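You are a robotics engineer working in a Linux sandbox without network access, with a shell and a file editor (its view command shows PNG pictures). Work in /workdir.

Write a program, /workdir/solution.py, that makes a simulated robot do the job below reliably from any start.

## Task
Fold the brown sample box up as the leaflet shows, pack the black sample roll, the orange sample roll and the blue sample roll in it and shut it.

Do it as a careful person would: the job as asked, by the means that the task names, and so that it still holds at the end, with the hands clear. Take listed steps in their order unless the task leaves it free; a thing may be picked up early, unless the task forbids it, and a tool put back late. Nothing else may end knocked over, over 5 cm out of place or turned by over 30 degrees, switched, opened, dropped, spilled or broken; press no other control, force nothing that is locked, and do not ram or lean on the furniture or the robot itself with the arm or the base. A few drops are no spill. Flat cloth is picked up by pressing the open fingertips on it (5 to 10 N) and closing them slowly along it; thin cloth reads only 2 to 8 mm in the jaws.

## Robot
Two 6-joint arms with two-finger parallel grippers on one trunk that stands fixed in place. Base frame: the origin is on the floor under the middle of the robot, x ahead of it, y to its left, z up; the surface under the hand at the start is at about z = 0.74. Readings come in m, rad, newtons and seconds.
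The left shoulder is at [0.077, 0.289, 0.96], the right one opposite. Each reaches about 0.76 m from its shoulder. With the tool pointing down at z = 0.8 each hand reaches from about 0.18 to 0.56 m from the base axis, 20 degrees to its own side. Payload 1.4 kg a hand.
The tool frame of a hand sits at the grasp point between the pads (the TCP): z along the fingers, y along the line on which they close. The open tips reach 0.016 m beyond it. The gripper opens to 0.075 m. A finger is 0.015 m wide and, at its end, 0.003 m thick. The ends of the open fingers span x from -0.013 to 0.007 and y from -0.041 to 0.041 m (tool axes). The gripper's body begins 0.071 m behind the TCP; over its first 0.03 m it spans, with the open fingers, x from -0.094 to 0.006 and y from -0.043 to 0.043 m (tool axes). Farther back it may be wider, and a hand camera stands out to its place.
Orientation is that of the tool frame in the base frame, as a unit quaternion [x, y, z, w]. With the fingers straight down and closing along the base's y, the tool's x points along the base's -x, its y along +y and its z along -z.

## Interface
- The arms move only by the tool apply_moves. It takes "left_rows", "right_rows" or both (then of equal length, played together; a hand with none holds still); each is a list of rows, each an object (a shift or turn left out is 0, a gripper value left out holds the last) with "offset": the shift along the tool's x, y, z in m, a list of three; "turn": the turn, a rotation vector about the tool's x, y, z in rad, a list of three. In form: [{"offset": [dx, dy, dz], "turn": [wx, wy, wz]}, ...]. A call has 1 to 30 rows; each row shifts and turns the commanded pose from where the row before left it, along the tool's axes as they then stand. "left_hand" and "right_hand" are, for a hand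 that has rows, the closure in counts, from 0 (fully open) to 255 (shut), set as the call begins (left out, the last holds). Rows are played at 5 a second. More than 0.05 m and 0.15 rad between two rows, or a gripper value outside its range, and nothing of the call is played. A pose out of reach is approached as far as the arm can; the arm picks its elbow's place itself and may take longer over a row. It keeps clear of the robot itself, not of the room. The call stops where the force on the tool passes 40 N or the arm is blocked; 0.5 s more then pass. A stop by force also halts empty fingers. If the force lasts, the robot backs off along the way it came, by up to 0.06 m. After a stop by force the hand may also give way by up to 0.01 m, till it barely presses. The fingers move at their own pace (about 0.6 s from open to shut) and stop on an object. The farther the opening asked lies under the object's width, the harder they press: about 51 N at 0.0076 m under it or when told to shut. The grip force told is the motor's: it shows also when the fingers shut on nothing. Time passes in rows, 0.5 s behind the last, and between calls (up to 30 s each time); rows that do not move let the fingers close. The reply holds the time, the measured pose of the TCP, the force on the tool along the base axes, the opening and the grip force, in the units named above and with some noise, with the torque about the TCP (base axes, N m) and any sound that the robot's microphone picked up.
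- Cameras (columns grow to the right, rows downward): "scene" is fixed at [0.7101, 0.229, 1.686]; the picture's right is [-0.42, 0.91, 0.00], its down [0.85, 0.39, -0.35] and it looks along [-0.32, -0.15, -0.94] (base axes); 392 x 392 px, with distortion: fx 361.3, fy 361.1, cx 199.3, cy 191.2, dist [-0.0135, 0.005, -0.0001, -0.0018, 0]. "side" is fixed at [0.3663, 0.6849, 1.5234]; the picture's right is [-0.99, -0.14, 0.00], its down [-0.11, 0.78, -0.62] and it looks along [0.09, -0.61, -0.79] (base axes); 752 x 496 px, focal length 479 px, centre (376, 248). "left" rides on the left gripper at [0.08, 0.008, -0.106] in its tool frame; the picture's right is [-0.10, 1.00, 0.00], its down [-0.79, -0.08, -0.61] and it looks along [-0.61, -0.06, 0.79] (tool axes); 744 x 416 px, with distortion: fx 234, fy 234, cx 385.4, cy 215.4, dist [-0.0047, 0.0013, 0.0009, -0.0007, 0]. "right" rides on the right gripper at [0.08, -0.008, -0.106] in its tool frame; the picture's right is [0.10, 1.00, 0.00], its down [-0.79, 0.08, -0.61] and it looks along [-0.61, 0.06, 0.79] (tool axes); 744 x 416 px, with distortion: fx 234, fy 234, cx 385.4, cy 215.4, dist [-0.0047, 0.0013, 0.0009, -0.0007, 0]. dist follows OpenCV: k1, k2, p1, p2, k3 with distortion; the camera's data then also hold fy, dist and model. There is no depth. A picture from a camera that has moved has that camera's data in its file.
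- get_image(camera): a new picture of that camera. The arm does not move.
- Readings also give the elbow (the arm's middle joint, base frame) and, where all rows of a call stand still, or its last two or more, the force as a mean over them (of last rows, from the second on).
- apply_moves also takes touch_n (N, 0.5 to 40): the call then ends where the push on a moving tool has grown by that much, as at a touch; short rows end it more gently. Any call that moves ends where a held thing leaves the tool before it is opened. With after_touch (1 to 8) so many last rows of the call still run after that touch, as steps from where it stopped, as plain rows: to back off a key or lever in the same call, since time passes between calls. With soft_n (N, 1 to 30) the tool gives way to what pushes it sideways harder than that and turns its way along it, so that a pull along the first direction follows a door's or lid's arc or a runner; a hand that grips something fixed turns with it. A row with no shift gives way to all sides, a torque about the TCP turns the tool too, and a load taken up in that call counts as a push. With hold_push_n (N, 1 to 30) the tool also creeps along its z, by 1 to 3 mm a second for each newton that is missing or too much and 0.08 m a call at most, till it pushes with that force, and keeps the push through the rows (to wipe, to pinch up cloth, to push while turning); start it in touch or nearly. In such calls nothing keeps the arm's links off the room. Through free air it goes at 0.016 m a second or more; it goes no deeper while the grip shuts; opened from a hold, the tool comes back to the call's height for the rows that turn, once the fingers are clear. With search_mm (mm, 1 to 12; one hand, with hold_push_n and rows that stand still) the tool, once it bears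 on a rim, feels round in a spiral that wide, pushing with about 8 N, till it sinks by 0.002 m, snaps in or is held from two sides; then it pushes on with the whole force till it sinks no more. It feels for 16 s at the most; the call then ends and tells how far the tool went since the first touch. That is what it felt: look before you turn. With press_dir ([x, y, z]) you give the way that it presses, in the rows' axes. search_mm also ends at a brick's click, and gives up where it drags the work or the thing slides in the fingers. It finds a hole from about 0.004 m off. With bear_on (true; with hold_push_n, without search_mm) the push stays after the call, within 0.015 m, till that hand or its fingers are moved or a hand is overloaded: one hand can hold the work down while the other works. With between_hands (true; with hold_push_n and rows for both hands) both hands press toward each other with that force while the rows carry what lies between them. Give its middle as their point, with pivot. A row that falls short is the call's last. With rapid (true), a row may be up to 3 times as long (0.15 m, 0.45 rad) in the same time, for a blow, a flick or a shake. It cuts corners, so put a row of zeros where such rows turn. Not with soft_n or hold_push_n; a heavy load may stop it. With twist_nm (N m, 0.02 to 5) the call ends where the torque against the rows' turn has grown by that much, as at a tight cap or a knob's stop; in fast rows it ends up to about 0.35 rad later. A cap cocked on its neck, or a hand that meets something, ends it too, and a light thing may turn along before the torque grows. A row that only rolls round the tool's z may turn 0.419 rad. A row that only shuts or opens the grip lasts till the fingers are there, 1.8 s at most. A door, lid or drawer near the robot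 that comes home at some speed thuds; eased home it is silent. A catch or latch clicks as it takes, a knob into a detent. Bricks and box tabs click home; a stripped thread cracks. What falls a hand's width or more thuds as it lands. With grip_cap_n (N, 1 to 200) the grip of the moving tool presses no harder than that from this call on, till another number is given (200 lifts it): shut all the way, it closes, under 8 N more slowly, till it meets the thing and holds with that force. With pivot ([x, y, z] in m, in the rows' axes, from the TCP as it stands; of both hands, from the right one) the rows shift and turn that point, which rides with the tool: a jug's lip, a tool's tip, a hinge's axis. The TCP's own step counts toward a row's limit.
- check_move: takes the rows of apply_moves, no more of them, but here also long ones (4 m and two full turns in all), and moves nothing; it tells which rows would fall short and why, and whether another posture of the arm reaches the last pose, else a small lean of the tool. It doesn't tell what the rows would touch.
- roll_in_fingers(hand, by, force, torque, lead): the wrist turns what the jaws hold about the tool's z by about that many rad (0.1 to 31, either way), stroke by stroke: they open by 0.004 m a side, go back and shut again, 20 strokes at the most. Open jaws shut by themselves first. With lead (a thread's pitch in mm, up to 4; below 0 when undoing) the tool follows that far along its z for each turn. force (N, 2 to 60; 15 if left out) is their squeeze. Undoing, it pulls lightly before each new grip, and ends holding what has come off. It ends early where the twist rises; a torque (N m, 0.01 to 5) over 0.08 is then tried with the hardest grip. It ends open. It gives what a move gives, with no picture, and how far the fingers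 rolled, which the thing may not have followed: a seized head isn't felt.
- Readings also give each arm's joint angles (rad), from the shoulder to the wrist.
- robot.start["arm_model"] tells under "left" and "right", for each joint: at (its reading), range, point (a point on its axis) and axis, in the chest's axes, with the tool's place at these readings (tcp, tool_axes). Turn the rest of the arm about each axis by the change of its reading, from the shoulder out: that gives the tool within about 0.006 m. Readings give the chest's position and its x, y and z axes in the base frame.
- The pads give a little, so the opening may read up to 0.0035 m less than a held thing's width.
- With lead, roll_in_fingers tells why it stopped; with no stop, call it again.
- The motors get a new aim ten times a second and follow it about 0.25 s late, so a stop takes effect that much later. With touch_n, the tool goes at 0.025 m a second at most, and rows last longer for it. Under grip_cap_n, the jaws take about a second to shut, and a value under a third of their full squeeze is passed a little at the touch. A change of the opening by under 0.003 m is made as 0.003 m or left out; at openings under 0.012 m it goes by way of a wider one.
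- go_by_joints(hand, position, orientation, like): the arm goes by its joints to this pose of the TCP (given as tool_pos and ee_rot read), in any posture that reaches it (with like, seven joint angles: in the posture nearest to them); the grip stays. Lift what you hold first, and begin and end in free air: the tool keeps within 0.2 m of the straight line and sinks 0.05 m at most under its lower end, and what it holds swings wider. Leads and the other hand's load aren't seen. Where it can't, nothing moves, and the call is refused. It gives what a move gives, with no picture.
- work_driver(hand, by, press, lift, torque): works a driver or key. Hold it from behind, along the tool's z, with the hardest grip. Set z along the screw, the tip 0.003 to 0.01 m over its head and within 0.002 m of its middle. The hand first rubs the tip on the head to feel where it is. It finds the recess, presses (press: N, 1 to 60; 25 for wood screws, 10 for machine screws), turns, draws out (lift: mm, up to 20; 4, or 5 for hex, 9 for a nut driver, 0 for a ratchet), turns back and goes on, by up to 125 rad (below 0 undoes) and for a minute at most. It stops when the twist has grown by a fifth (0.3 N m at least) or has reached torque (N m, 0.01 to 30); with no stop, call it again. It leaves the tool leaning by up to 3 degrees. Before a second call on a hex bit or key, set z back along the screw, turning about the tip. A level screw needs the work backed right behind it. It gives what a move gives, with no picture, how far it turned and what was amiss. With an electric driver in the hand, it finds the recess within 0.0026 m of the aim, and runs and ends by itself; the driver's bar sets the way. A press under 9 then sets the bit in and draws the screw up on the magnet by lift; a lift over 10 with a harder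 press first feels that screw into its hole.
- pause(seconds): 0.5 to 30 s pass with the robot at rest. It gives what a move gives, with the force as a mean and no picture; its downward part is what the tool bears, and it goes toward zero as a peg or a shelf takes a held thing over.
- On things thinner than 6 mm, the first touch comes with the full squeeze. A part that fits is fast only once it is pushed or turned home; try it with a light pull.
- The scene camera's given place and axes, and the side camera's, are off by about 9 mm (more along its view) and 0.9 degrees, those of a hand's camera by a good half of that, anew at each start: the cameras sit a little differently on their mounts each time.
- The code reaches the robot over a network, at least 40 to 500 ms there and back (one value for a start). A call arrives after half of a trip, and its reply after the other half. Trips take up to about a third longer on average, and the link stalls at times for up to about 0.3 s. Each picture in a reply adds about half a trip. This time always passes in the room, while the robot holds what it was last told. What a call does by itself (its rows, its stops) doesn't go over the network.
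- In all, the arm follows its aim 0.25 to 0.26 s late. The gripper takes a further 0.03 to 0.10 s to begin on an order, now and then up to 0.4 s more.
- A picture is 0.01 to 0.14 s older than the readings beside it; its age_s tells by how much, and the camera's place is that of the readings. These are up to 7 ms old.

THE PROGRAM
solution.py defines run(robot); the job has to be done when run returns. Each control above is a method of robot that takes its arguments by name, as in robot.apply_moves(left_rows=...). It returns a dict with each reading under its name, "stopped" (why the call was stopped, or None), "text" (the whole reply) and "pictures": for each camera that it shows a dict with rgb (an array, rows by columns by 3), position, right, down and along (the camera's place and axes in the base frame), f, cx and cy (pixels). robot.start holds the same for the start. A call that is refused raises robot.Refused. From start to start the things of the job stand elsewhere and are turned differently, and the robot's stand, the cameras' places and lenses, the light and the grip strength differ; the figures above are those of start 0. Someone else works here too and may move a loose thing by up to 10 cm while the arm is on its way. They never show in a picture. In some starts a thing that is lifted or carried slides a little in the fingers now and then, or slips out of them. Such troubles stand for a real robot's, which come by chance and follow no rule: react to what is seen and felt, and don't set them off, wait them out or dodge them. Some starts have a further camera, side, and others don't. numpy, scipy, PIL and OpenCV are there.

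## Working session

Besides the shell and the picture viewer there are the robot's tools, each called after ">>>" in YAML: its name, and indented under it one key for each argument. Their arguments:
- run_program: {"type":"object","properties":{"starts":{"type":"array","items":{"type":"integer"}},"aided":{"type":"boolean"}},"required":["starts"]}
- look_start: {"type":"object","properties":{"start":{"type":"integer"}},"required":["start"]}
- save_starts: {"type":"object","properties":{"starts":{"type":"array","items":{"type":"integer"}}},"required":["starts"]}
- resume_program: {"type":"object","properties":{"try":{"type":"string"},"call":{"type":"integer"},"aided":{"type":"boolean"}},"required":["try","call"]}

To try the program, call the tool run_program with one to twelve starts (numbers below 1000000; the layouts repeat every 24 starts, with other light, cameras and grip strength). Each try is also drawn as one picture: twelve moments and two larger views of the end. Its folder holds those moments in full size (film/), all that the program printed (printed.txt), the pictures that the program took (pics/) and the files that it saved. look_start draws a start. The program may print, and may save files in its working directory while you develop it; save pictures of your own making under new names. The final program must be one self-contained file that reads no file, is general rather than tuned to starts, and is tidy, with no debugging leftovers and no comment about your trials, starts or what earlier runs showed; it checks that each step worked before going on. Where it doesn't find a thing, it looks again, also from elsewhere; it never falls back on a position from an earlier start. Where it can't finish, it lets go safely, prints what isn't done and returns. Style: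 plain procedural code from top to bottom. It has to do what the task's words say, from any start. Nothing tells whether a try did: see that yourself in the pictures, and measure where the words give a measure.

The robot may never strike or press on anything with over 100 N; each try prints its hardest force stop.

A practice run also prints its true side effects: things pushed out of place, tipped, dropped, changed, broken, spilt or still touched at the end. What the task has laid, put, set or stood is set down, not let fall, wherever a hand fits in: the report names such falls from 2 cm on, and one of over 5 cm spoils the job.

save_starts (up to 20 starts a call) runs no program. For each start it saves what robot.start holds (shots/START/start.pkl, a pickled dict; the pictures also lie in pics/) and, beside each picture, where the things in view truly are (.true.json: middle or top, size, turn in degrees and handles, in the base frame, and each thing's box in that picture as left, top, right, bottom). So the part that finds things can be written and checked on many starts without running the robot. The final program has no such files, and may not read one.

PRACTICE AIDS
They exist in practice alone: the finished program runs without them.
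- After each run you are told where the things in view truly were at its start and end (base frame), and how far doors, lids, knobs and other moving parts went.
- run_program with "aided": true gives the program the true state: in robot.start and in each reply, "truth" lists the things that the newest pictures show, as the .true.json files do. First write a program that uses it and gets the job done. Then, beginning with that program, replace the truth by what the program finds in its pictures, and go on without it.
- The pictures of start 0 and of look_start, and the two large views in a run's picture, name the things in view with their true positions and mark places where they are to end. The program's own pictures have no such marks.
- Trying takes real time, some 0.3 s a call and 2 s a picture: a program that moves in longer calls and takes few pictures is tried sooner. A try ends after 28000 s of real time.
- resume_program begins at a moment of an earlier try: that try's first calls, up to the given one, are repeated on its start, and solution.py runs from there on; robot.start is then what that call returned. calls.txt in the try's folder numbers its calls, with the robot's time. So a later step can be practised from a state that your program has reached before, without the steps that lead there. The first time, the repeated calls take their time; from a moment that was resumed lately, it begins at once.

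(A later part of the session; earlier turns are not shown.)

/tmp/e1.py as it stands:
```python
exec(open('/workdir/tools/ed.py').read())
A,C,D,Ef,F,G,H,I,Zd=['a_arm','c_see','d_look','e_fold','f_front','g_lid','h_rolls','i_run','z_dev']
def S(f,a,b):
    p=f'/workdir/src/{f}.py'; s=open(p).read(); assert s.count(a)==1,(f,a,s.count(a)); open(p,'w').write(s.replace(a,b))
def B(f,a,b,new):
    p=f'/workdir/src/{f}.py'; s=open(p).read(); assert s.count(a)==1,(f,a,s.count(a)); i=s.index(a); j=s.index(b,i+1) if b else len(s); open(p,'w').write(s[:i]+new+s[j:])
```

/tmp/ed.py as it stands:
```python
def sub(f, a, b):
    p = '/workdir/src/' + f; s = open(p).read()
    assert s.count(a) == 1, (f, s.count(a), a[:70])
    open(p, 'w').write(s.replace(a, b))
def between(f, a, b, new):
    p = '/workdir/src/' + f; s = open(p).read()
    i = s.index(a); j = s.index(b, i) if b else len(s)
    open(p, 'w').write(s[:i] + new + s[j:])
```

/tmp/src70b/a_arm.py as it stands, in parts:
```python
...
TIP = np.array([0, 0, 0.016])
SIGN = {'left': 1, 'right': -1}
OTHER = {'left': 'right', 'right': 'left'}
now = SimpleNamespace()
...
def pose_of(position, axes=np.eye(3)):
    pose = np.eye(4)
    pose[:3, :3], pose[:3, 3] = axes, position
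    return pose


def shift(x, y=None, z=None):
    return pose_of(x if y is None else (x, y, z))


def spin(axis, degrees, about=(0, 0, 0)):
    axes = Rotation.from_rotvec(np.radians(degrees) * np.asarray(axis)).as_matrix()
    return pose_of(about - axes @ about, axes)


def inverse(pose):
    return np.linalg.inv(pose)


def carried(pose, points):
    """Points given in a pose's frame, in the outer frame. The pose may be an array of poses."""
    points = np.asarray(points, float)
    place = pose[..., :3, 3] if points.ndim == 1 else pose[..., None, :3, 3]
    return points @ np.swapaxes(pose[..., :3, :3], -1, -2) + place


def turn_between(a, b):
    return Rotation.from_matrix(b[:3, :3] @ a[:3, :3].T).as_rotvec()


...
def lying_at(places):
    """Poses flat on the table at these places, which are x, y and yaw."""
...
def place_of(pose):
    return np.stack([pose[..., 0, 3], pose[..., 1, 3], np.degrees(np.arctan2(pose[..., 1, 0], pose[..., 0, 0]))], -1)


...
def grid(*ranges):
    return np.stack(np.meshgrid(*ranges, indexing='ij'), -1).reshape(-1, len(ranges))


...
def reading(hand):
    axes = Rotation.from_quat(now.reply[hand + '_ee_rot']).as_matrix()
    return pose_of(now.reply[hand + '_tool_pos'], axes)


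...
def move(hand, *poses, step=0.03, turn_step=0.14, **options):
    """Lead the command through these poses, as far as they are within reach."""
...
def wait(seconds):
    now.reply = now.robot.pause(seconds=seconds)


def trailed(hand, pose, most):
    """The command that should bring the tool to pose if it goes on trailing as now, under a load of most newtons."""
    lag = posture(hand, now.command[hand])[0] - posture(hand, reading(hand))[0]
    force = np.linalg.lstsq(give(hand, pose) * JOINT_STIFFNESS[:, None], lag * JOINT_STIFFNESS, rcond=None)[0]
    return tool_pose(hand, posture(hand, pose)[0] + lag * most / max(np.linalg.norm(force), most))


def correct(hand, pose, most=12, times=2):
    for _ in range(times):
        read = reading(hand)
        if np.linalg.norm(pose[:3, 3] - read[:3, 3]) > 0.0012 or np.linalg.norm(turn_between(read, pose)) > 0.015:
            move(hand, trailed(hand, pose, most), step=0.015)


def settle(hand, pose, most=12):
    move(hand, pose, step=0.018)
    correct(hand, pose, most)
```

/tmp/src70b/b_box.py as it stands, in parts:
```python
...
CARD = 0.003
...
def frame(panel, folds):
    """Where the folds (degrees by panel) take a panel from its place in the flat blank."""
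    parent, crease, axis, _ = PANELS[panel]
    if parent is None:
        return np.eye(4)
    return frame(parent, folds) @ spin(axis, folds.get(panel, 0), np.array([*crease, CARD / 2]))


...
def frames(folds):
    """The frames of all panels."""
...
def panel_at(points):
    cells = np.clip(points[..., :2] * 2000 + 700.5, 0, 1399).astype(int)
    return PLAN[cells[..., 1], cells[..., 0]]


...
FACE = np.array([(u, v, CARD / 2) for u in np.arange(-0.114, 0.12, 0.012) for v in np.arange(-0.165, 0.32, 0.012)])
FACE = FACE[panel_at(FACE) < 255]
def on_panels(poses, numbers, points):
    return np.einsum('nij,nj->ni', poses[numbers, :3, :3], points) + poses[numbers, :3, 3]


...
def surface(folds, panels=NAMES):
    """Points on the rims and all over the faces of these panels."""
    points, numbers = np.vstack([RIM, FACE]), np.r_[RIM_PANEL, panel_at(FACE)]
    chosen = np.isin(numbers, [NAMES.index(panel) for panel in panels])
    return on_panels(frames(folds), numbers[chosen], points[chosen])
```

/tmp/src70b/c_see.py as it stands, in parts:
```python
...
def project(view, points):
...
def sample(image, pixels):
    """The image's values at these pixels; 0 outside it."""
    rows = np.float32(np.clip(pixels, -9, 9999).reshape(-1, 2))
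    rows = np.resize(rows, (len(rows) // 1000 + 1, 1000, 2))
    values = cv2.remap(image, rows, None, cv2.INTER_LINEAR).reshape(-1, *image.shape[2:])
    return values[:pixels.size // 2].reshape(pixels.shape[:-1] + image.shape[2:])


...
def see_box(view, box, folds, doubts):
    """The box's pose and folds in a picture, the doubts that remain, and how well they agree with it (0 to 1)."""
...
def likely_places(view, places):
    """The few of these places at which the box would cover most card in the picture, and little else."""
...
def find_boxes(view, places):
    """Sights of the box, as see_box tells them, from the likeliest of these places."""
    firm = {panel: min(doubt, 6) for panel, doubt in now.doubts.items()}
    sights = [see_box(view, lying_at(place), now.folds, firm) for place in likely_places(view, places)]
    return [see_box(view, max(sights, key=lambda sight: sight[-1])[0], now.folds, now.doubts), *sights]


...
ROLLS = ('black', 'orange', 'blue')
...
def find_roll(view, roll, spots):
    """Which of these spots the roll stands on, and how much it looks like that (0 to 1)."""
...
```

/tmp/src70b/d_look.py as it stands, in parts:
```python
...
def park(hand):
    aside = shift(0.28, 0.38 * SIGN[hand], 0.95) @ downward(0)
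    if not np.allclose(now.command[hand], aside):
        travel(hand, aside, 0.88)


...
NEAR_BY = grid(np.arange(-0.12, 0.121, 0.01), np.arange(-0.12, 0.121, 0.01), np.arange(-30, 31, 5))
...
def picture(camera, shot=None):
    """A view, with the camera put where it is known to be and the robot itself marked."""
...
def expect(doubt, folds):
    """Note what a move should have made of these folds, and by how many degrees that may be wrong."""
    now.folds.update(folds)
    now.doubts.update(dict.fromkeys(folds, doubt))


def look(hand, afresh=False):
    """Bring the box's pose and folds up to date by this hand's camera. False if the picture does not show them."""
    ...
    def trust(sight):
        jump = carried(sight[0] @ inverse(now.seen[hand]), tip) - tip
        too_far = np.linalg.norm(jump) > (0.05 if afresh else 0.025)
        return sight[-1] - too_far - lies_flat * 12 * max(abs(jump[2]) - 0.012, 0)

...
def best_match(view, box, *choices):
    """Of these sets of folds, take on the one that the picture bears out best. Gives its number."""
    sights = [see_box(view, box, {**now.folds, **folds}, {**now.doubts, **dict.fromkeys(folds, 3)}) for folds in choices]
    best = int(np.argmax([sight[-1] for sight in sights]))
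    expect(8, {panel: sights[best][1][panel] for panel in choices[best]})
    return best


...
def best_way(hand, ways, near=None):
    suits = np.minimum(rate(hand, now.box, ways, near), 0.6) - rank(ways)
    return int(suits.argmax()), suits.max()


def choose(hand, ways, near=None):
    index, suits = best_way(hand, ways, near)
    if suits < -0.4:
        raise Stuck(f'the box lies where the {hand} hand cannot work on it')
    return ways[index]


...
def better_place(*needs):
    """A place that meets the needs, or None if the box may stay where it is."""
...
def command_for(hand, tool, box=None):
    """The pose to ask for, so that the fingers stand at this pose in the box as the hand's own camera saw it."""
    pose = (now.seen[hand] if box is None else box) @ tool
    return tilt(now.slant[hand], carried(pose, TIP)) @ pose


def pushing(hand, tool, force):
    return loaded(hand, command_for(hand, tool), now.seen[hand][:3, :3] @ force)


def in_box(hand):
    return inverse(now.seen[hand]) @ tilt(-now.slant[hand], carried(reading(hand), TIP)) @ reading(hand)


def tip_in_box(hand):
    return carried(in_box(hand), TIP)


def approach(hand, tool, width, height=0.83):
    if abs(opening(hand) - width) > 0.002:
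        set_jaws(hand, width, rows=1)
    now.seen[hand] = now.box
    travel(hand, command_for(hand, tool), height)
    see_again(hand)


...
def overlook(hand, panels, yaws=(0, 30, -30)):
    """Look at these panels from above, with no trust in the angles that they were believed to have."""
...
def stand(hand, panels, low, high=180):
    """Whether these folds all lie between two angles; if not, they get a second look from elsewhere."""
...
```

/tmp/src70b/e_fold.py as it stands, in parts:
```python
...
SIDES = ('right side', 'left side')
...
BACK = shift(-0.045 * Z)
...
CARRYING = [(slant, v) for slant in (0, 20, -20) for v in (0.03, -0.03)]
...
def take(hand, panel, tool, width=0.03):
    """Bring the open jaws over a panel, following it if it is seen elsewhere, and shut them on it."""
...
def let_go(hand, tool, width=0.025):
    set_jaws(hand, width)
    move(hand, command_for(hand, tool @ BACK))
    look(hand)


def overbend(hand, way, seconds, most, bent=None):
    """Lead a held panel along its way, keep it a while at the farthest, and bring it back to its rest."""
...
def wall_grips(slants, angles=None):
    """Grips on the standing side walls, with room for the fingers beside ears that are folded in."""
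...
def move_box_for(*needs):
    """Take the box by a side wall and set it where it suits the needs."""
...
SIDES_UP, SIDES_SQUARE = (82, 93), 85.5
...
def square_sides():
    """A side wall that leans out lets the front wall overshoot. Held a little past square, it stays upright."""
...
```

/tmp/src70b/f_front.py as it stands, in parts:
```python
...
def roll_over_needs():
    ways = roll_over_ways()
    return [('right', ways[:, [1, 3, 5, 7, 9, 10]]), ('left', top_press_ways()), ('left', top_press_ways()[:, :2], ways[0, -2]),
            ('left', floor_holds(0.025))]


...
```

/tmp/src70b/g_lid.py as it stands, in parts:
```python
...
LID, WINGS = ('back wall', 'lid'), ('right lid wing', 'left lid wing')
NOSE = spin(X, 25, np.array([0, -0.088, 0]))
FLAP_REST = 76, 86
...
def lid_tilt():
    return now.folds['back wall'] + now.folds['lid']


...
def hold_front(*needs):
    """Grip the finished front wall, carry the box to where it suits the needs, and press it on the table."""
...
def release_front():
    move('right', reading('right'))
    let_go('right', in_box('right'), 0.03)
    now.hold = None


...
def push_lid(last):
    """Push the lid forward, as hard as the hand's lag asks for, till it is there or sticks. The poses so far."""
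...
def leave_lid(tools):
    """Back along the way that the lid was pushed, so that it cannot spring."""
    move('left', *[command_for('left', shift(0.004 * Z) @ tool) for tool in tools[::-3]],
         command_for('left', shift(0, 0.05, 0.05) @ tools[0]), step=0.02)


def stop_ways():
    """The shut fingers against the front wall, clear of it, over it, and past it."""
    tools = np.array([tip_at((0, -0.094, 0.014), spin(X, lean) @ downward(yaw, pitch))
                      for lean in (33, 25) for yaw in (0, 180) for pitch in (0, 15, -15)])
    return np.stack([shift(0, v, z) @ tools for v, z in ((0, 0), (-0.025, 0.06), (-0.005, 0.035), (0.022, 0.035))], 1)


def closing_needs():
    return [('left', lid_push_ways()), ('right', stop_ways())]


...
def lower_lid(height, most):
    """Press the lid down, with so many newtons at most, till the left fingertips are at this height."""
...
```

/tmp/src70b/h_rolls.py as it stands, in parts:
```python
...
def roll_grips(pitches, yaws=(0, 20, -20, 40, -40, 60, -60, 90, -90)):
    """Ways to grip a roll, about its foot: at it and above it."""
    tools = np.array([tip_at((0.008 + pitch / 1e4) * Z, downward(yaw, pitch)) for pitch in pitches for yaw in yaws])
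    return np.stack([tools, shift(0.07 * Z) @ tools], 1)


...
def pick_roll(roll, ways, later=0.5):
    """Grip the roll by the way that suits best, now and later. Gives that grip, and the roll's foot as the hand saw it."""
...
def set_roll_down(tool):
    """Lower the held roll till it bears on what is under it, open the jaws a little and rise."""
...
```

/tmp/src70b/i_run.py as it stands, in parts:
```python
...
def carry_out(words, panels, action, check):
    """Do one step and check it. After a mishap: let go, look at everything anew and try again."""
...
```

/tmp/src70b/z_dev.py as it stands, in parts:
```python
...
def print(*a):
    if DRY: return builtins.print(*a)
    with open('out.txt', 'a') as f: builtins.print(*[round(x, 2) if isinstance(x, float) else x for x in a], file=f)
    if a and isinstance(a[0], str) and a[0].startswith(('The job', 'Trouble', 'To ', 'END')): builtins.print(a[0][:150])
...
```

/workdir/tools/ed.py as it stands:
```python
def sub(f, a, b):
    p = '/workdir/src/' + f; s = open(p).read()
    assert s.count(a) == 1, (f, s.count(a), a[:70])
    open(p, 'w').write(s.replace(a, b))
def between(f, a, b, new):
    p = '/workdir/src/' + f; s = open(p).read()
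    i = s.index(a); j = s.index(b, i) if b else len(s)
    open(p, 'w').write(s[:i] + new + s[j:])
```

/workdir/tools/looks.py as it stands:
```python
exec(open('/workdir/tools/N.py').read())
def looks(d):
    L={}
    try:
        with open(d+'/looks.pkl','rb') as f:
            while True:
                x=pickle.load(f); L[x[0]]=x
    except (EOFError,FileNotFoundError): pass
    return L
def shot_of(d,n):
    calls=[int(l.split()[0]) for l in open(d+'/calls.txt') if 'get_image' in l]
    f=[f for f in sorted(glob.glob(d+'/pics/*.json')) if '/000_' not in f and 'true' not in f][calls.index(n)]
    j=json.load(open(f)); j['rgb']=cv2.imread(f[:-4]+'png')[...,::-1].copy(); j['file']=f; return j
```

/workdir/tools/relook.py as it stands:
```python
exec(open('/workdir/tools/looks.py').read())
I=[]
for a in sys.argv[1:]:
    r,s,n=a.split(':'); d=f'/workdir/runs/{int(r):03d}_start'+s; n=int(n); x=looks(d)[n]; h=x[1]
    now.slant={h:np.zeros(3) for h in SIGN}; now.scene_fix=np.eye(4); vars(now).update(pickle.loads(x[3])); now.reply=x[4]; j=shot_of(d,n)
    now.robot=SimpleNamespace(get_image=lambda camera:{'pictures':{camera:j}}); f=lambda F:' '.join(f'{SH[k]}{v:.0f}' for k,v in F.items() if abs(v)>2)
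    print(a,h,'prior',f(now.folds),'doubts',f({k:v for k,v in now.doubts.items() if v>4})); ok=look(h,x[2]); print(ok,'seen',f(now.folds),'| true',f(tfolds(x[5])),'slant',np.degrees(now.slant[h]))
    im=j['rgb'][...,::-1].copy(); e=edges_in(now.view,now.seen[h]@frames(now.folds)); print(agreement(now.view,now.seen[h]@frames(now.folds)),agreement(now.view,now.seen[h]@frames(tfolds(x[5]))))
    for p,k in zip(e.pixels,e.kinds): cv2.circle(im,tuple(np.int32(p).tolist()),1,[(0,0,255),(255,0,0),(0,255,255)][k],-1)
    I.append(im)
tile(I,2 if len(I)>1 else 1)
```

```bash
cd /workdir; cat > /tmp/e71.py <<'E'
exec(open('/tmp/e1.py').read())
S(D,"""    if afresh and trust(sights[0]) < 0.7:
        sights += find_boxes(now.view, place_of(now.box) + NEAR_BY / 2)
""","""    if afresh and trust(sights[0]) < 0.7 and lies_flat:
        sights += find_boxes(now.view, place_of(now.box) + NEAR_BY / 2)
    elif afresh and trust(sights[0]) < 0.7:
        sights += [see_box(now.view, now.seen[hand] @ shift(v * Y) @ spin(X, angle), now.folds, now.doubts)
                   for v in (0, -0.02) for angle in (-8, -6, -4, -2, 2, 4, 6)]
""")
S(D,"(0.05 if afresh else 0.025)","(0.06 if afresh else 0.025)")
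S(G,"part)) for part in (0, 1)])","part)) for part in (0, 1.1)])")
S(G,"FLAP_REST = 76, 86","FLAP_REST = 71, 82")
S(G,"aim = 52 if now.folds['lid flap'] > FLAP_REST[1] else 137 + 3 * now.attempt","aim = 48 if now.folds['lid flap'] > FLAP_REST[1] else 131 + 3 * now.attempt")
S(G,"overbend('left', way, 30 if last > 125 else 0.5, 8)","overbend('left', way, 30 if last > 120 else 0.5, 8)")
S(G,"for lean in (33, 25) for yaw in (0, 180)","for lean in (27, 33) for yaw in (0, 180)")
S(G,"(0.022, 0.035))], 1)","(0.026, 0.035))], 1)")
B(G,"def lower_lid(",None,'''def lower_lid(height, most):
    """Press the lid down, with so many newtons at most. Whether the left fingertips got to this height."""
    stalls, level = 0, tip_in_box('left')[2]
    while stalls < 2 and level > height + 0.002:
        down = now.box[:3, :3] @ ((0.04 - level) / 0.15 * Y - Z) * min(level - height, 0.01)
        move('left', trailed('left', shift(down) @ reading('left'), most), step=0.008)
        before, level = level, tip_in_box('left')[2]
        stalls = stalls + 1 if level > before - 0.0015 else 0
    return level < height + 0.006


def tuck_flap(over, past):
    """Just above the front wall the right fingers push the flap in, farther each time, till the lid goes down."""
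    move('right', reading('right'), command_for('right', shift(-0.004 * Y) @ in_box('right')))
    settle('right', command_for('right', over), 4)
    expect(8, {'back wall': 89, 'lid': 91 - np.degrees(np.arcsin(np.clip((tip_in_box('left')[2] - 0.042) / 0.1256, 0, 1)))})
    look('right')
    correct('right', command_for('right', over), 4)
    lower_lid(0.073, 5)
    hovering, tucked = now.command['left'], False
    height = min(tip_in_box('left')[2], 0.076) - 0.019
    for farther in (0, 0.006, 0.012):
        correct('right', command_for('right', shift(farther * Y) @ past), 10, 5)
        tucked = lower_lid(height, 8)
        if tucked:
            break
        move('left', hovering, step=0.008)
    move('right', command_for('right', over), step=0.008)
    return tucked


def press_lid_home():
    """Kept shut a while, the creases lose some of their spring. The fingers then rise slowly."""
    lower_lid(0.038, 10)
    down = in_box('left')
    move('left', pushing('left', shift(-0.003 * Z) @ down, -8 * Z), step=0.008)
    wait(30)
    move('left', command_for('left', down), command_for('left', shift(0.04 * Z) @ down), step=0.003)


def shut_lid():
    """The right fingers keep the box from sliding while the left hand pushes the lid over and down."""
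    if now.attempt and lid_tilt() < 115:
        clear_walls()
    if better_place(*closing_needs()) is not None:
        hold_front(*closing_needs())
        release_front()
    stop, clear, over, past = choose('right', stop_ways())
    approach('right', clear, 0)
    settle('right', command_for('right', stop), 4)
    tools = push_lid(155)
    if tip_in_box('left')[2] < 0.12 and tuck_flap(over, past):
        press_lid_home()
        tools = tools[len(tools) // 3:]
    leave_lid(tools)
    move('right', command_for('right', clear))


def lid_is_shut():
    """First from afar, since the lid may have sprung up; then from near by, and whether its flap is inside."""
    for hand in SIGN:
        park(hand)
    best_match(picture('scene'), now.box, *[dict(zip(LID, folds)) for folds in ((88, 90), (54, 57), (52, 38), (42, 18))])
    overlook('left', LID)
    if lid_tilt() < 173:
        return False
    best_match(now.view, now.seen['left'], *[{'lid flap': angle} for angle in (88, 25, -15)])
    return now.folds['lid flap'] > 45
''')
# side walls
B(Ef,"def square_sides(","\n\n# ---",'''def square_sides():
    """A side wall that leans out lets the front wall overshoot. Held a while past square, it stands straighter."""
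    for side in [side for side in SIDES if now.folds[side] < SIDES_SQUARE]:
        tools = wall_grips(CARRYING, {side: min(93 + 1.5 * (SIDES_SQUARE - now.folds[side]), 100)})
        ways = np.stack([tools, tools @ BACK], 1)
        hand = max(SIGN, key=lambda hand: best_way(hand, ways)[1])
        tool = choose(hand, ways)[0]
        park(OTHER[hand])
        take(hand, side, tool)
        move(hand, pushing(hand, tool, -4 * Z))
        wait(15)
        expect(4, {side: 87})
        let_go(hand, tool, 0.03)
''')
S(Ef,"SIDES_UP, SIDES_SQUARE = (82, 93), 85.5","SIDES_UP, SIDES_SQUARE = (82, 93), 84.5")
S(Ef,"# spots on the blank's edge, with the heading into the card; the last is on its face, for when something stands too near\n",
 "# Spots on the blank's edge, with the heading into the card.\n# The last is on its face, for when something stands too near.\n")
S(Ef,"'left front ear', 'right front ear')\n\n\n#","'left front ear', 'right front ear')\n\n#")
S(Ef,"""ears = surface(now.folds, ['lid', *[ear""","""ears = surface(now.folds, ['lid', 'lid flap', *WINGS, *[ear""")
S(Ef,"SIDES = ('right side', 'left side')\n","SIDES, WINGS = ('right side', 'left side'), ('right lid wing', 'left lid wing')\n")
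S(G,"LID, WINGS = ('back wall', 'lid'), ('right lid wing', 'left lid wing')","LID = 'back wall', 'lid'")
S(F,"""    move_box_for(*roll_over_needs())
""","""    square_sides()
    move_box_for(*roll_over_needs())
""")
S(I,"    carry_out('set the side walls upright', SIDES, square_sides, lambda: stand('right', SIDES, SIDES_SQUARE))\n","")
# rolls
S(H,"SLOTS = ((0, 0.035), (0.035, -0.03), (-0.035, -0.03))","SLOTS = ((0.01, 0.035), (0.038, -0.03), (-0.032, -0.03))")
B(H,"def is_packed(",None,'''def find_in_box(roll):
    """Where in the box the right hand's last picture shows a roll, or None."""
    spots = grid(np.arange(-0.056, 0.057, 0.003), np.arange(-0.056, 0.063, 0.003), [CARD])
    spot, like = find_roll(now.view, roll, carried(now.seen['right'], spots))
    return carried(inverse(now.seen['right']), spot) if like > 0.4 else None


def is_packed(roll):
    overlook('right', ['floor'])
    if find_in_box(roll) is None:
        return False
    del now.rolls[roll]
    return True


def clear_walls():
    """A roll that lies against a wall is in the way of a wing or of the flap: set it a little farther in."""
    overlook('right', ['floor'])
    spots = {roll: find_in_box(roll) for roll in ROLLS}
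    for roll, spot in spots.items():
        if spot is not None and (abs(spot[0]) > 0.047 or spot[1] < -0.044):
            now.rolls = {name: carried(now.box, each) for name, each in spots.items() if each is not None}
            inward = now.box[:3, :3] @ (np.clip(spot, (-0.035, -0.033, 0), (0.035, 0.04, 1)) - spot)
            try:
                grip, foot = pick_roll(roll, roll_grips((0, 15, -12), np.arange(-90, 91, 15)))
            finally:
                now.rolls = {}
            move('right', command_for('right', shift(0.014 * Z) @ grip, foot), step=0.01)
            set_roll_down(command_for('right', grip, shift(inward) @ foot))
''')
E
python3 /tmp/e71.py && python3 tools/relook.py 70:1:447 70:15:456 70:19:366 70:15:482 70:1:472 70:1:498
```

```text
70:1:447 left prior RS89 LS89 RFE90 LFE90 RBE89 LBE89 FW89 WT79 IW100 BW3 LID-3 doubts BW5 LID5
False seen RS89 LS89 RFE90 LFE90 RBE89 LBE89 FW89 WT79 IW100 BW3 LID-3 | true LS90 RS88 LFE90 RFE90 LBE88 RBE90 FW90 WT80 IW101 slant [-5.603 -2.736  0.   ]
(np.float64(10.390333512783112), np.float64(195.2030413219814)) (np.float64(8.00137196806089), np.float64(198.79603710862946))
70:15:456 left prior RS89 LS89 RFE90 LFE91 RBE88 LBE90 FW88 WT79 IW100 BW3 LID-3 doubts BW5 LID5
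False seen RS89 LS89 RFE90 LFE91 RBE88 LBE90 FW88 WT79 IW100 BW3 LID-3 | true LS89 RS91 LFE90 RFE90 LBE89 RBE88 FW90 WT80 IW101 slant [ 0.839 -4.981  0.   ]
(np.float64(12.075692641590292), np.float64(326.3333640649977)) (np.float64(19.66663786586332), np.float64(317.02495410681087))
70:19:366 left prior RS89 LS89 RFE90 LFE90 RBE88 LBE90 FW90 WT79 IW100 BW3 LID-3 doubts BW5 LID5
True seen RS89 LS89 RFE90 LFE90 RBE88 LBE90 FW90 WT79 IW100 | true LS90 RS89 LFE90 RFE90 LBE89 RBE88 FW90 WT80 IW101 slant [3.043 0.069 0.   ]
(np.float64(91.12027209218722), np.float64(23.141156668066586)) (np.float64(87.4231146191513), np.float64(24.29568373859737))
70:15:482 left prior RS89 LS89 RFE90 LFE91 RBE88 LBE90 FW87 WT79 IW100 BW4 LID-3 doubts BW5 LID5
False seen RS89 LS89 RFE90 LFE91 RBE88 LBE90 FW87 WT79 IW100 BW4 LID-3 | true LS89 RS91 LFE90 RFE90 LBE89 RBE88 FW90 WT78 IW102 slant [ 2.224 -4.673  0.   ]
(np.float64(15.988741419321082), np.float64(379.07375380393773)) (np.float64(19.826882237550123), np.float64(375.2938147364049))
70:1:472 left prior RS89 LS90 RFE90 LFE90 RBE89 LBE89 FW89 WT79 IW100 BW3 LID-3 doubts BW5 LID5
True seen RS89 LS90 RFE90 LFE90 RBE89 LBE89 FW89 WT79 IW100 BW3 LID-6 | true LS90 RS88 LFE90 RFE90 LBE88 RBE90 FW90 WT80 IW101 slant [-4.826 -2.533  0.   ]
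(np.float64(102.99779894064608), np.float64(15.231294368063699)) (np.float64(73.23342128160327), np.float64(41.66255283527133))
70:1:498 left prior RS89 LS90 RFE90 LFE90 RBE89 LBE89 FW90 WT79 IW100 BW3 LID-4 doubts BW5 LID5
True seen RS89 LS90 RFE90 LFE90 RBE89 LBE89 FW90 WT79 IW100 BW2 LID-5 | true LS90 RS88 LFE90 RFE90 LBE88 RBE89 FW90 WT80 IW101 slant [-4.369 -3.955  0.   ]
(np.float64(100.30154326731326), np.float64(17.7276416845998)) (np.float64(60.5919852151622), np.float64(50.038032191201275))
```

View /workdir/v/a.png

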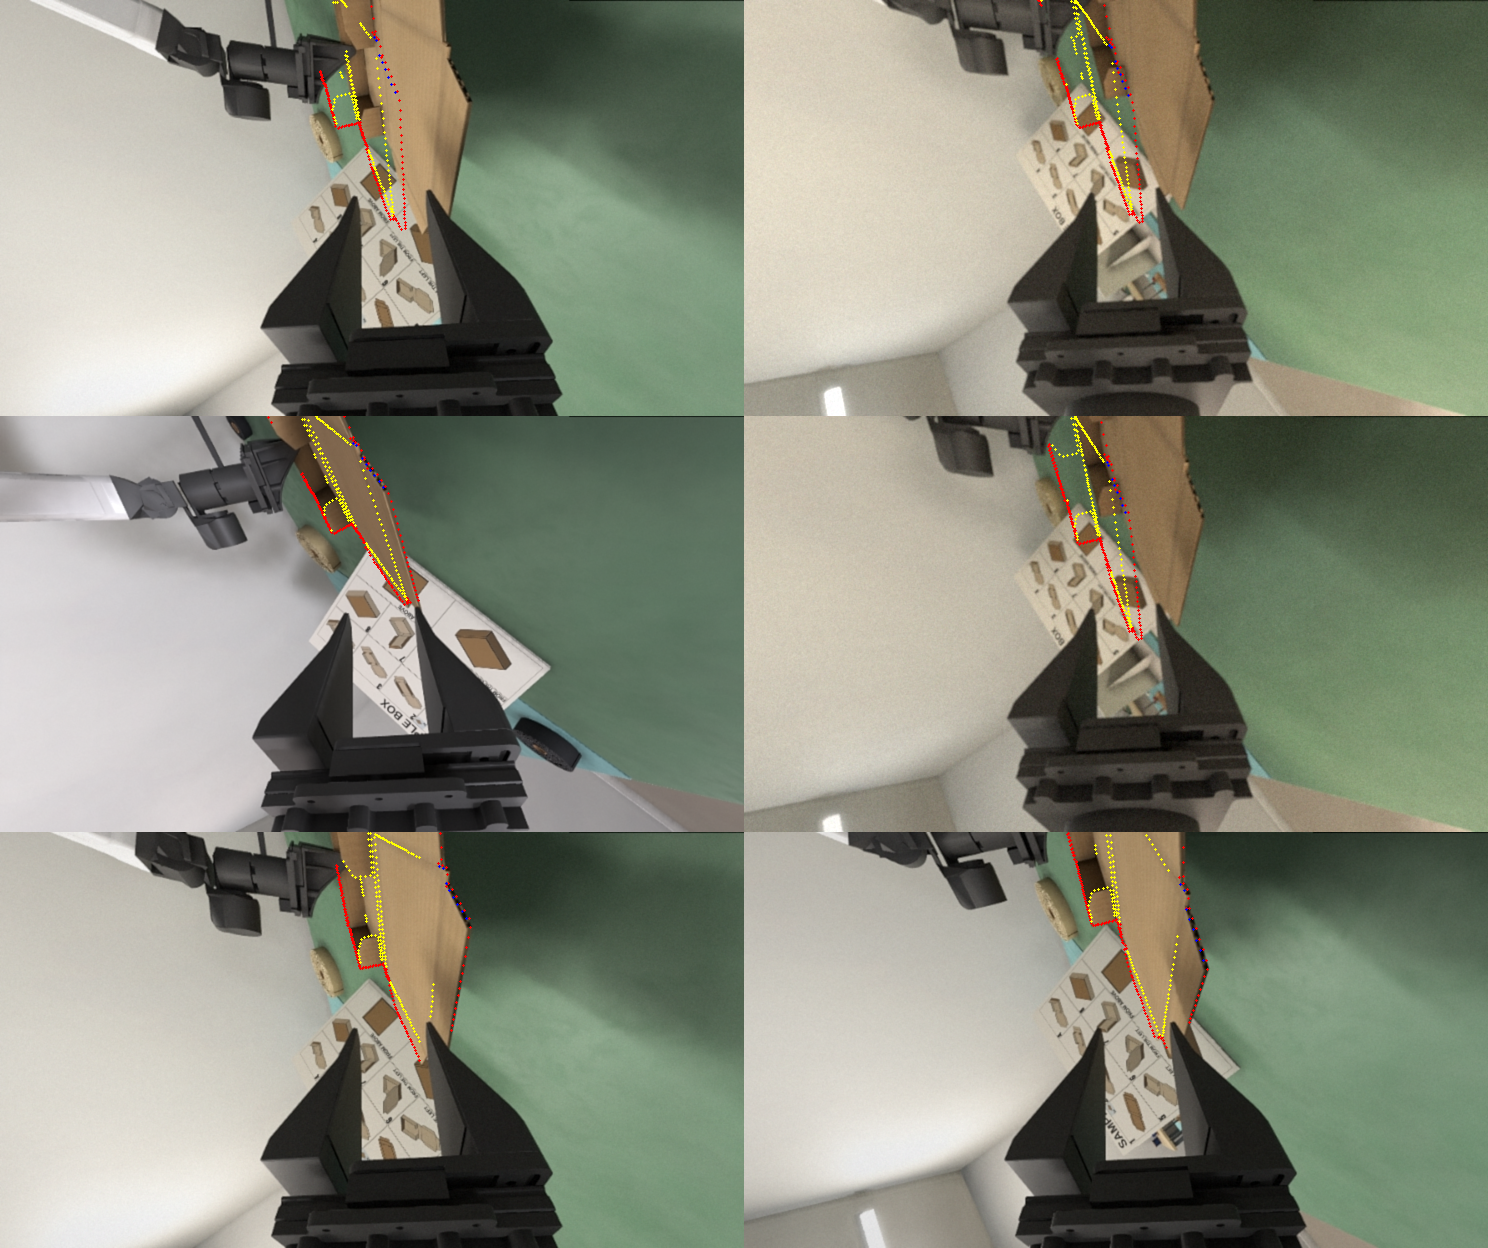

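```bash
cd /workdir; cat > /tmp/e72.py <<'E'
exec(open('/tmp/e1.py').read())
B(C,"def likely_places(","\n\n# ------------------------------------------------------------------ seeing the rolls",'''def likely_poses(view, boxes, spacing):
    """The few of these poses at which the box would cover most card in the picture, and little else."""
    poses, numbers = frames(now.folds), panel_at(FACE[::5])
    points, facing = on_panels(poses, numbers, FACE[::5]), poses[numbers, :3, 2]
    cover = (view.card - view.other) * view.clear
    worth = []
    for some in np.array_split(boxes, len(boxes) // 2000 + 1):
        rays = points - carried(inverse(some), view.pose[:3, 3])[:, None]
        areas = np.abs((rays * facing).sum(-1)) / np.linalg.norm(rays, axis=-1) ** 3
        worth.extend((sample(cover, project(view, carried(some, points))) * areas).sum(1))
    worth, ends, best = np.array(worth), carried(boxes, [-0.17 * Y, 0.17 * Y]), []
    for _ in range(3):
        best.append(worth.argmax())
        worth[np.linalg.norm(ends - ends[best[-1]], axis=-1).max(1) < spacing] = -np.inf
    return boxes[best]


def find_boxes(view, boxes, spacing=0.055):
    """Sights of the box, as see_box tells them, from the likeliest of these poses."""
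    firm = {panel: min(doubt, 6) for panel, doubt in now.doubts.items()}
    sights = [see_box(view, box, now.folds, firm) for box in likely_poses(view, boxes, spacing)]
    return [see_box(view, max(sights, key=lambda sight: sight[-1])[0], now.folds, now.doubts), *sights]


def find_box(view, places):
    return find_boxes(view, lying_at(places))[0]
''')
B(D,"    if afresh and trust(sights[0]) < 0.7 and lies_flat:","    seen, folds, doubts, _ = best",'''    if afresh and trust(sights[0]) < 0.7 and lies_flat:
        sights += find_boxes(now.view, lying_at(place_of(now.box) + NEAR_BY / 2))
    elif afresh and trust(sights[0]) < 0.7:
        sights += find_boxes(now.view, shift(tip) @ ASKEW @ shift(-tip) @ now.seen[hand], 0.025)
''')
S(D,"CAMERAS = (","""ASKEW = np.array([pose_of(way[:3], Rotation.from_rotvec(way[3:]).as_matrix()) for way in
                  grid([0], (-0.02, 0, 0.02), np.arange(-0.04, 0.041, 0.01), *[np.arange(-0.15, 0.16, 0.05)] * 3)])
CAMERAS = (""")
E
python3 /tmp/e72.py; cat > /tmp/t1.py <<'E'
exec(open('/workdir/tools/looks.py').read())
import time
for s in (1,15,19,4,6,18,22,0,12,13,17):
    d=f'/workdir/runs/070_start{s}'; L=looks(d)
    for n,x in L.items():
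        st=pickle.loads(x[3])
        if st['box'][2,2]<0.99 and x[2] and st['folds']['back wall']<15:
            h=x[1]; vars(now).update(st); now.reply=x[4]; j=shot_of(d,n); v=picture(h,j); tip=carried(reading(h),TIP); t=time.time()
            S=find_boxes(v, shift(tip) @ ASKEW @ shift(-tip) @ now.seen[h], 0.025); p,f,_,q=max(S,key=lambda s:s[-1])
            fl=carried(inverse(now.seen[h])@p@frame('lid flap',f),(0,.3,0))
            print(s,n,'old q%.2f'%max(x[10]),np.round([a[-1] for a in S],2),f"BW{f['back wall']:.0f} L{f['lid']:.0f} F{f['lid flap']:.0f} {np.round(fl*1000).astype(int).tolist()}",np.round(np.degrees(turn_between(now.seen[h],p))),'%.1fs'%(time.time()-t))
E
python3 /tmp/t1.py
```

```text
1 447 old q0.24 [0.79 0.79 0.78 0.79] BW2 L-5 F-1 [3, 317, -30] [ 4. -2.  2.] 0.7s
1 472 old q0.26 [0.8  0.8  0.8  0.79] BW2 L-5 F-1 [2, 312, -29] [ 3. -3.  2.] 0.6s
1 498 old q0.53 [0.78 0.77 0.67 0.75] BW2 L-4 F-0 [4, 319, -21] [ 3. -2.  0.] 0.5s
15 456 old q0.21 [0.8  0.81 0.8  0.44] BW3 L-5 F0 [2, 303, -43] [ 4.  4. -8.] 0.6s
15 482 old q0.23 [0.81 0.81 0.81 0.47] BW3 L-5 F-1 [4, 296, -41] [ 3.  3. -8.] 0.6s
15 508 old q0.22 [0.81 0.81 0.81 0.67] BW3 L-5 F-1 [3, 295, -39] [ 2.  4. -8.] 0.6s
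19 366 old q0.43 [0.73 0.73 0.73 0.55] BW1 L-3 F0 [-15, 303, -6] [-7. 11.  3.] 0.6s
19 391 old q0.76 [0.76 0.75 0.76 0.73] BW2 L-3 F0 [-12, 296, -5] [-7.  9.  4.] 0.6s
4 356 old q0.77 [0.77 0.64 0.53 0.74] BW1 L-3 F0 [0, 295, -22] [-3.  4.  0.] 0.5s
6 365 old q0.80 [0.8  0.68 0.8  0.8 ] BW0 L-2 F0 [-1, 297, -20] [-3. -4. -1.] 0.5s
18 365 old q0.80 [0.8  0.35 0.8  0.73] BW2 L-5 F-1 [-2, 287, -12] [ 1. -0. -2.] 0.6s
22 379 old q0.74 [0.44 0.45 0.46 0.42] BW6 L-3 F-1 [-29, 324, 21] [ 7.  5. 14.] 0.8s
0 436 old q0.77 [0.43 0.44 0.43 0.42] BW7 L-1 F-1 [-20, 296, 14] [ 7.  6. 11.] 0.7s
12 373 old q0.76 [0.77 0.59 0.77 0.71] BW3 L-4 F-0 [3, 295, -1] [ 1. -2.  4.] 0.7s
13 369 old q0.79 [0.79 0.79 0.79 0.65] BW3 L-5 F1 [3, 302, -17] [-2. -1. -2.] 0.6s
17 388 old q0.78 [0.79 0.79 0.71 0.6 ] BW3 L-2 F-0 [8, 298, -8] [-4.  0.  2.] 0.6s
```

```bash
cd /workdir; cat > /tmp/e73.py <<'E'
exec(open('/tmp/e1.py').read())
S(Ef,"def take(hand, panel, tool, width=0.03):","def take(hand, panel, tool, width=0.03, look_from=0.0):")
S(Ef,"    approach(hand, tool @ BACK, width)\n    settle(hand, command_for(hand, frame","    approach(hand, shift(look_from * Z) @ tool @ BACK, width)\n    settle(hand, command_for(hand, frame")
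S(G,"take('left', 'lid flap', inverse(NOSE) @ way[1], 0.04)","take('left', 'lid flap', inverse(NOSE) @ way[1], 0.04, look_from=0.025)")
S(G,"for part in (0, 1.1)])","for part in (0, 1.06)])")
S(Zd,"push_lid lower_lid","push_lid clear_walls square_sides press_lid_home lower_lid")
E
python3 /tmp/e73.py; cat tools/dry.py; echo "DEV.tmax = 2300" > exp/i3.py; ./mk i3; (time python3 tools/dry.py 3) 2>&1 | tail -30
```

```text
# dry.py START: run solution.py on a kinematic fake robot; the first look uses the saved start pictures
import sys,pickle,os,numpy as np,time,json
os.makedirs('/tmp/dry'+sys.argv[1],exist_ok=True); os.chdir('/tmp/dry'+sys.argv[1]); G={}; exec(open('/workdir/solution.py').read(),G); now=G['now']; R=G['Rotation']
st=pickle.load(open(f'/workdir/shots/{sys.argv[1]}/start.pkl','rb')); st.pop('truth',0)
T={t['name']:t for t in json.load(open(f'/workdir/shots/{sys.argv[1]}/pics/000_scene.true.json'))['things']}
class Fake:
    class Refused(Exception): pass
    def __init__(s):
        s.T={h:G['pose_of'](st[h+'_tool_pos'],R.from_quat(st[h+'_ee_rot']).as_matrix()) for h in G['SIGN']}; s.w={h:.075 for h in s.T}; s.t=0; s.cap=200; s.start=st; s.said={}
    def rep(s,text=''):
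        r={'stopped':None,'text':text,'t':s.t}
        for h,T in s.T.items(): r.update({h+'_tool_pos':T[:3,3].copy(),h+'_ee_rot':R.from_matrix(T[:3,:3]).as_quat(),h+'_opening':s.w[h] or (.05 if s.cap==15 and h=='right' else .008),h+'_grasp_force':0 if s.w[h] else 20,h+'_contact_force':np.zeros(3)})
        return r
    def say(s,what,h,g):
        f=sys._getframe(2); names=[]
        while f: names.append(f.f_code.co_name); f=f.f_back
        names=[n for n in names if n not in ('g','call','play','move','<lambda>')]
        if s.said.get(what,-9)<s.t-3: print('   !!!',what,h,round(g,3),names[:3]); s.said[what]=s.t
    def apply_moves(s,**k):
        s.cap=k.get('grip_cap_n',s.cap); free='travel' in [sys._getframe(i).f_code.co_name for i in range(1,5)]
        for h in s.T:
            if h+'_hand' in k: s.w[h]=.075*(1-k[h+'_hand']/255)
            for row in k.get(h+'_rows',[]):
                s.T[h]=s.T[h]@G['pose_of'](row['offset'],R.from_rotvec(row.get('turn',[0,0,0])).as_matrix()); s.t+=.2
                o=G['OTHER'][h]; g=G['gap_between'](G['posture'](h,s.T[h])[2],G['arm_balls'](o,s.T[o]))
                if g<0: s.say('arms',h,g)
                if free:
                    g=G['clearance'](s.T[h]@G['shift'](now.tips[h]),s.w[h],G['carried'](now.box,G['surface'](now.folds)))
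                    if g<.006: s.say('card',h,g)
        s.t+=.8; return s.rep('click' if 'press_wall_top' in [sys._getframe(i).f_code.co_name for i in range(1,6)] else '')
    def pause(s,seconds): s.t+=seconds; return s.rep()
def look(h,afresh=False): now.seen[h]=now.box; now.view=None; return True
G['look']=look; G['survey']=lambda:None; al=G['align']; G['align']=lambda v:al(v[:3]); G['best_match']=lambda v,b,*c:(now.folds.update(c[-1] if len(c)==2 else c[0]),int(len(c)==2))[1]; pic=G['picture']; G['picture']=lambda c,s=None:pic(c,s) if s else None; G['see_lift']=lambda a:(G['travel']('left',G['command_for']('left',a),.8),2)[1]
G['locate_roll']=lambda r:now.rolls.setdefault(r,np.array([*T[r+' sample roll']['centre'][:2],.74])); G['see_roll']=lambda r,s:G['shift'](s); G['find_roll']=lambda v,r,s:(now.rolls.get(r),1)
tb=G['tip_in_box']; G['tip_in_box']=lambda h:tb(h)*[1,1,.3 if sys._getframe(1).f_code.co_name in('',) else 1]
tell=G['tell']; G['tell']=lambda tag='',h=None,every=False: tell(tag,None,False) if tag.split()[0] in ('==','carry_for','push_blank') or '-v' in sys.argv else None
mv=G['move']
def move(h,*p,**k):
    mv(h,*p,**k)
    if now.command[h] is not p[-1]: print('   !!! short',h,sys._getframe(1).f_code.co_name,sys._getframe(2).f_code.co_name,G['posture'](h,p[-1])[0].round(2),'%.3f'%G['posture'](h,p[-1])[1])
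G['move']=move; G['DRY']=True; G['print']=lambda *a:None if 'click' in str(a) else print(*a); G['run'](Fake())
52 t89  push_blank  box[413,77,29]
83 t162  carry_for LS35 RS80 box[415,80,25]
87 t189  carry_for RS88 RFE-18 RBE-18 box[453,80,25]
96 t204  carry_for LS88 box[390,80,55]
100 t233  carry_for LFE-18 LBE-18 box[390,80,-5]
104 t242 == 3 fold the side walls up a0 cpu9:  box[390,80,-5]
   poor way choose right 4 0.12
134 t333 == 4 fold the back ears in a0 cpu10: LBE90 RBE90 box[390,80,-5]
141 t351  carry_for  box[378,-20,15]
172 t442 == 5 fold the front ears in a0 cpu11: LFE86 RFE86 box[378,-20,15]
182 t475  carry_for FW28 box[390,55,10]
186 t485 == 6 raise the front wall a0 cpu12:  box[390,55,10]
217 t541 == 7 roll the inner wall over a0 cpu13: LFE90 RFE90 FW89 WT79 IW100 box[390,55,10]
239 t610 == 8 raise the back wall a0 cpu13: BW36 LID10 box[390,55,10]
241 t613  carry_for  box[390,55,30]
256 t675  carry_for RW90 box[415,55,-20]
271 t702  carry_for LW59 box[428,55,10]
285 t758 == 9 fold the lid's wings in a0 cpu22: LW90 box[428,55,10]
298 t809 == 10 fold the lid's flap in a0 cpu22: FL78 box[428,55,10]
300 t812  carry_for  box[403,5,5]
314 t868 == 11 stand the lid up a0 cpu24: BW47 box[403,5,5]
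334 t901 == 12 pack the black roll a0 cpu24:  box[403,5,5]
350 t928 == 13 pack the orange roll a0 cpu24:  box[403,5,5]
366 t956 == 14 pack the blue roll a0 cpu24:  box[403,5,5]
400 t1045 == 15 shut the lid a0 cpu25: BW88 LID90 FL88 box[403,5,5]
END step 15 t1049 LS89 RS89 LFE90 RFE90 LBE90 RBE90 FW89 WT79 IW100 BW88 LID90 FL88 LW90 RW90

real	0m25.340s
user	0m22.885s
sys	0m2.692s
```

```bash
cd /workdir; sed -i 's/abs(spot\[0\]) > 0.047 or/abs(spot[0]) > 0.048 or/' src/h_rolls.py; echo "ATTEMPTS = 4; DEV.tmax = 1900" > exp/i3.py; ./mk i3; cp -r src /tmp/src71
```

```text
(no output)
```

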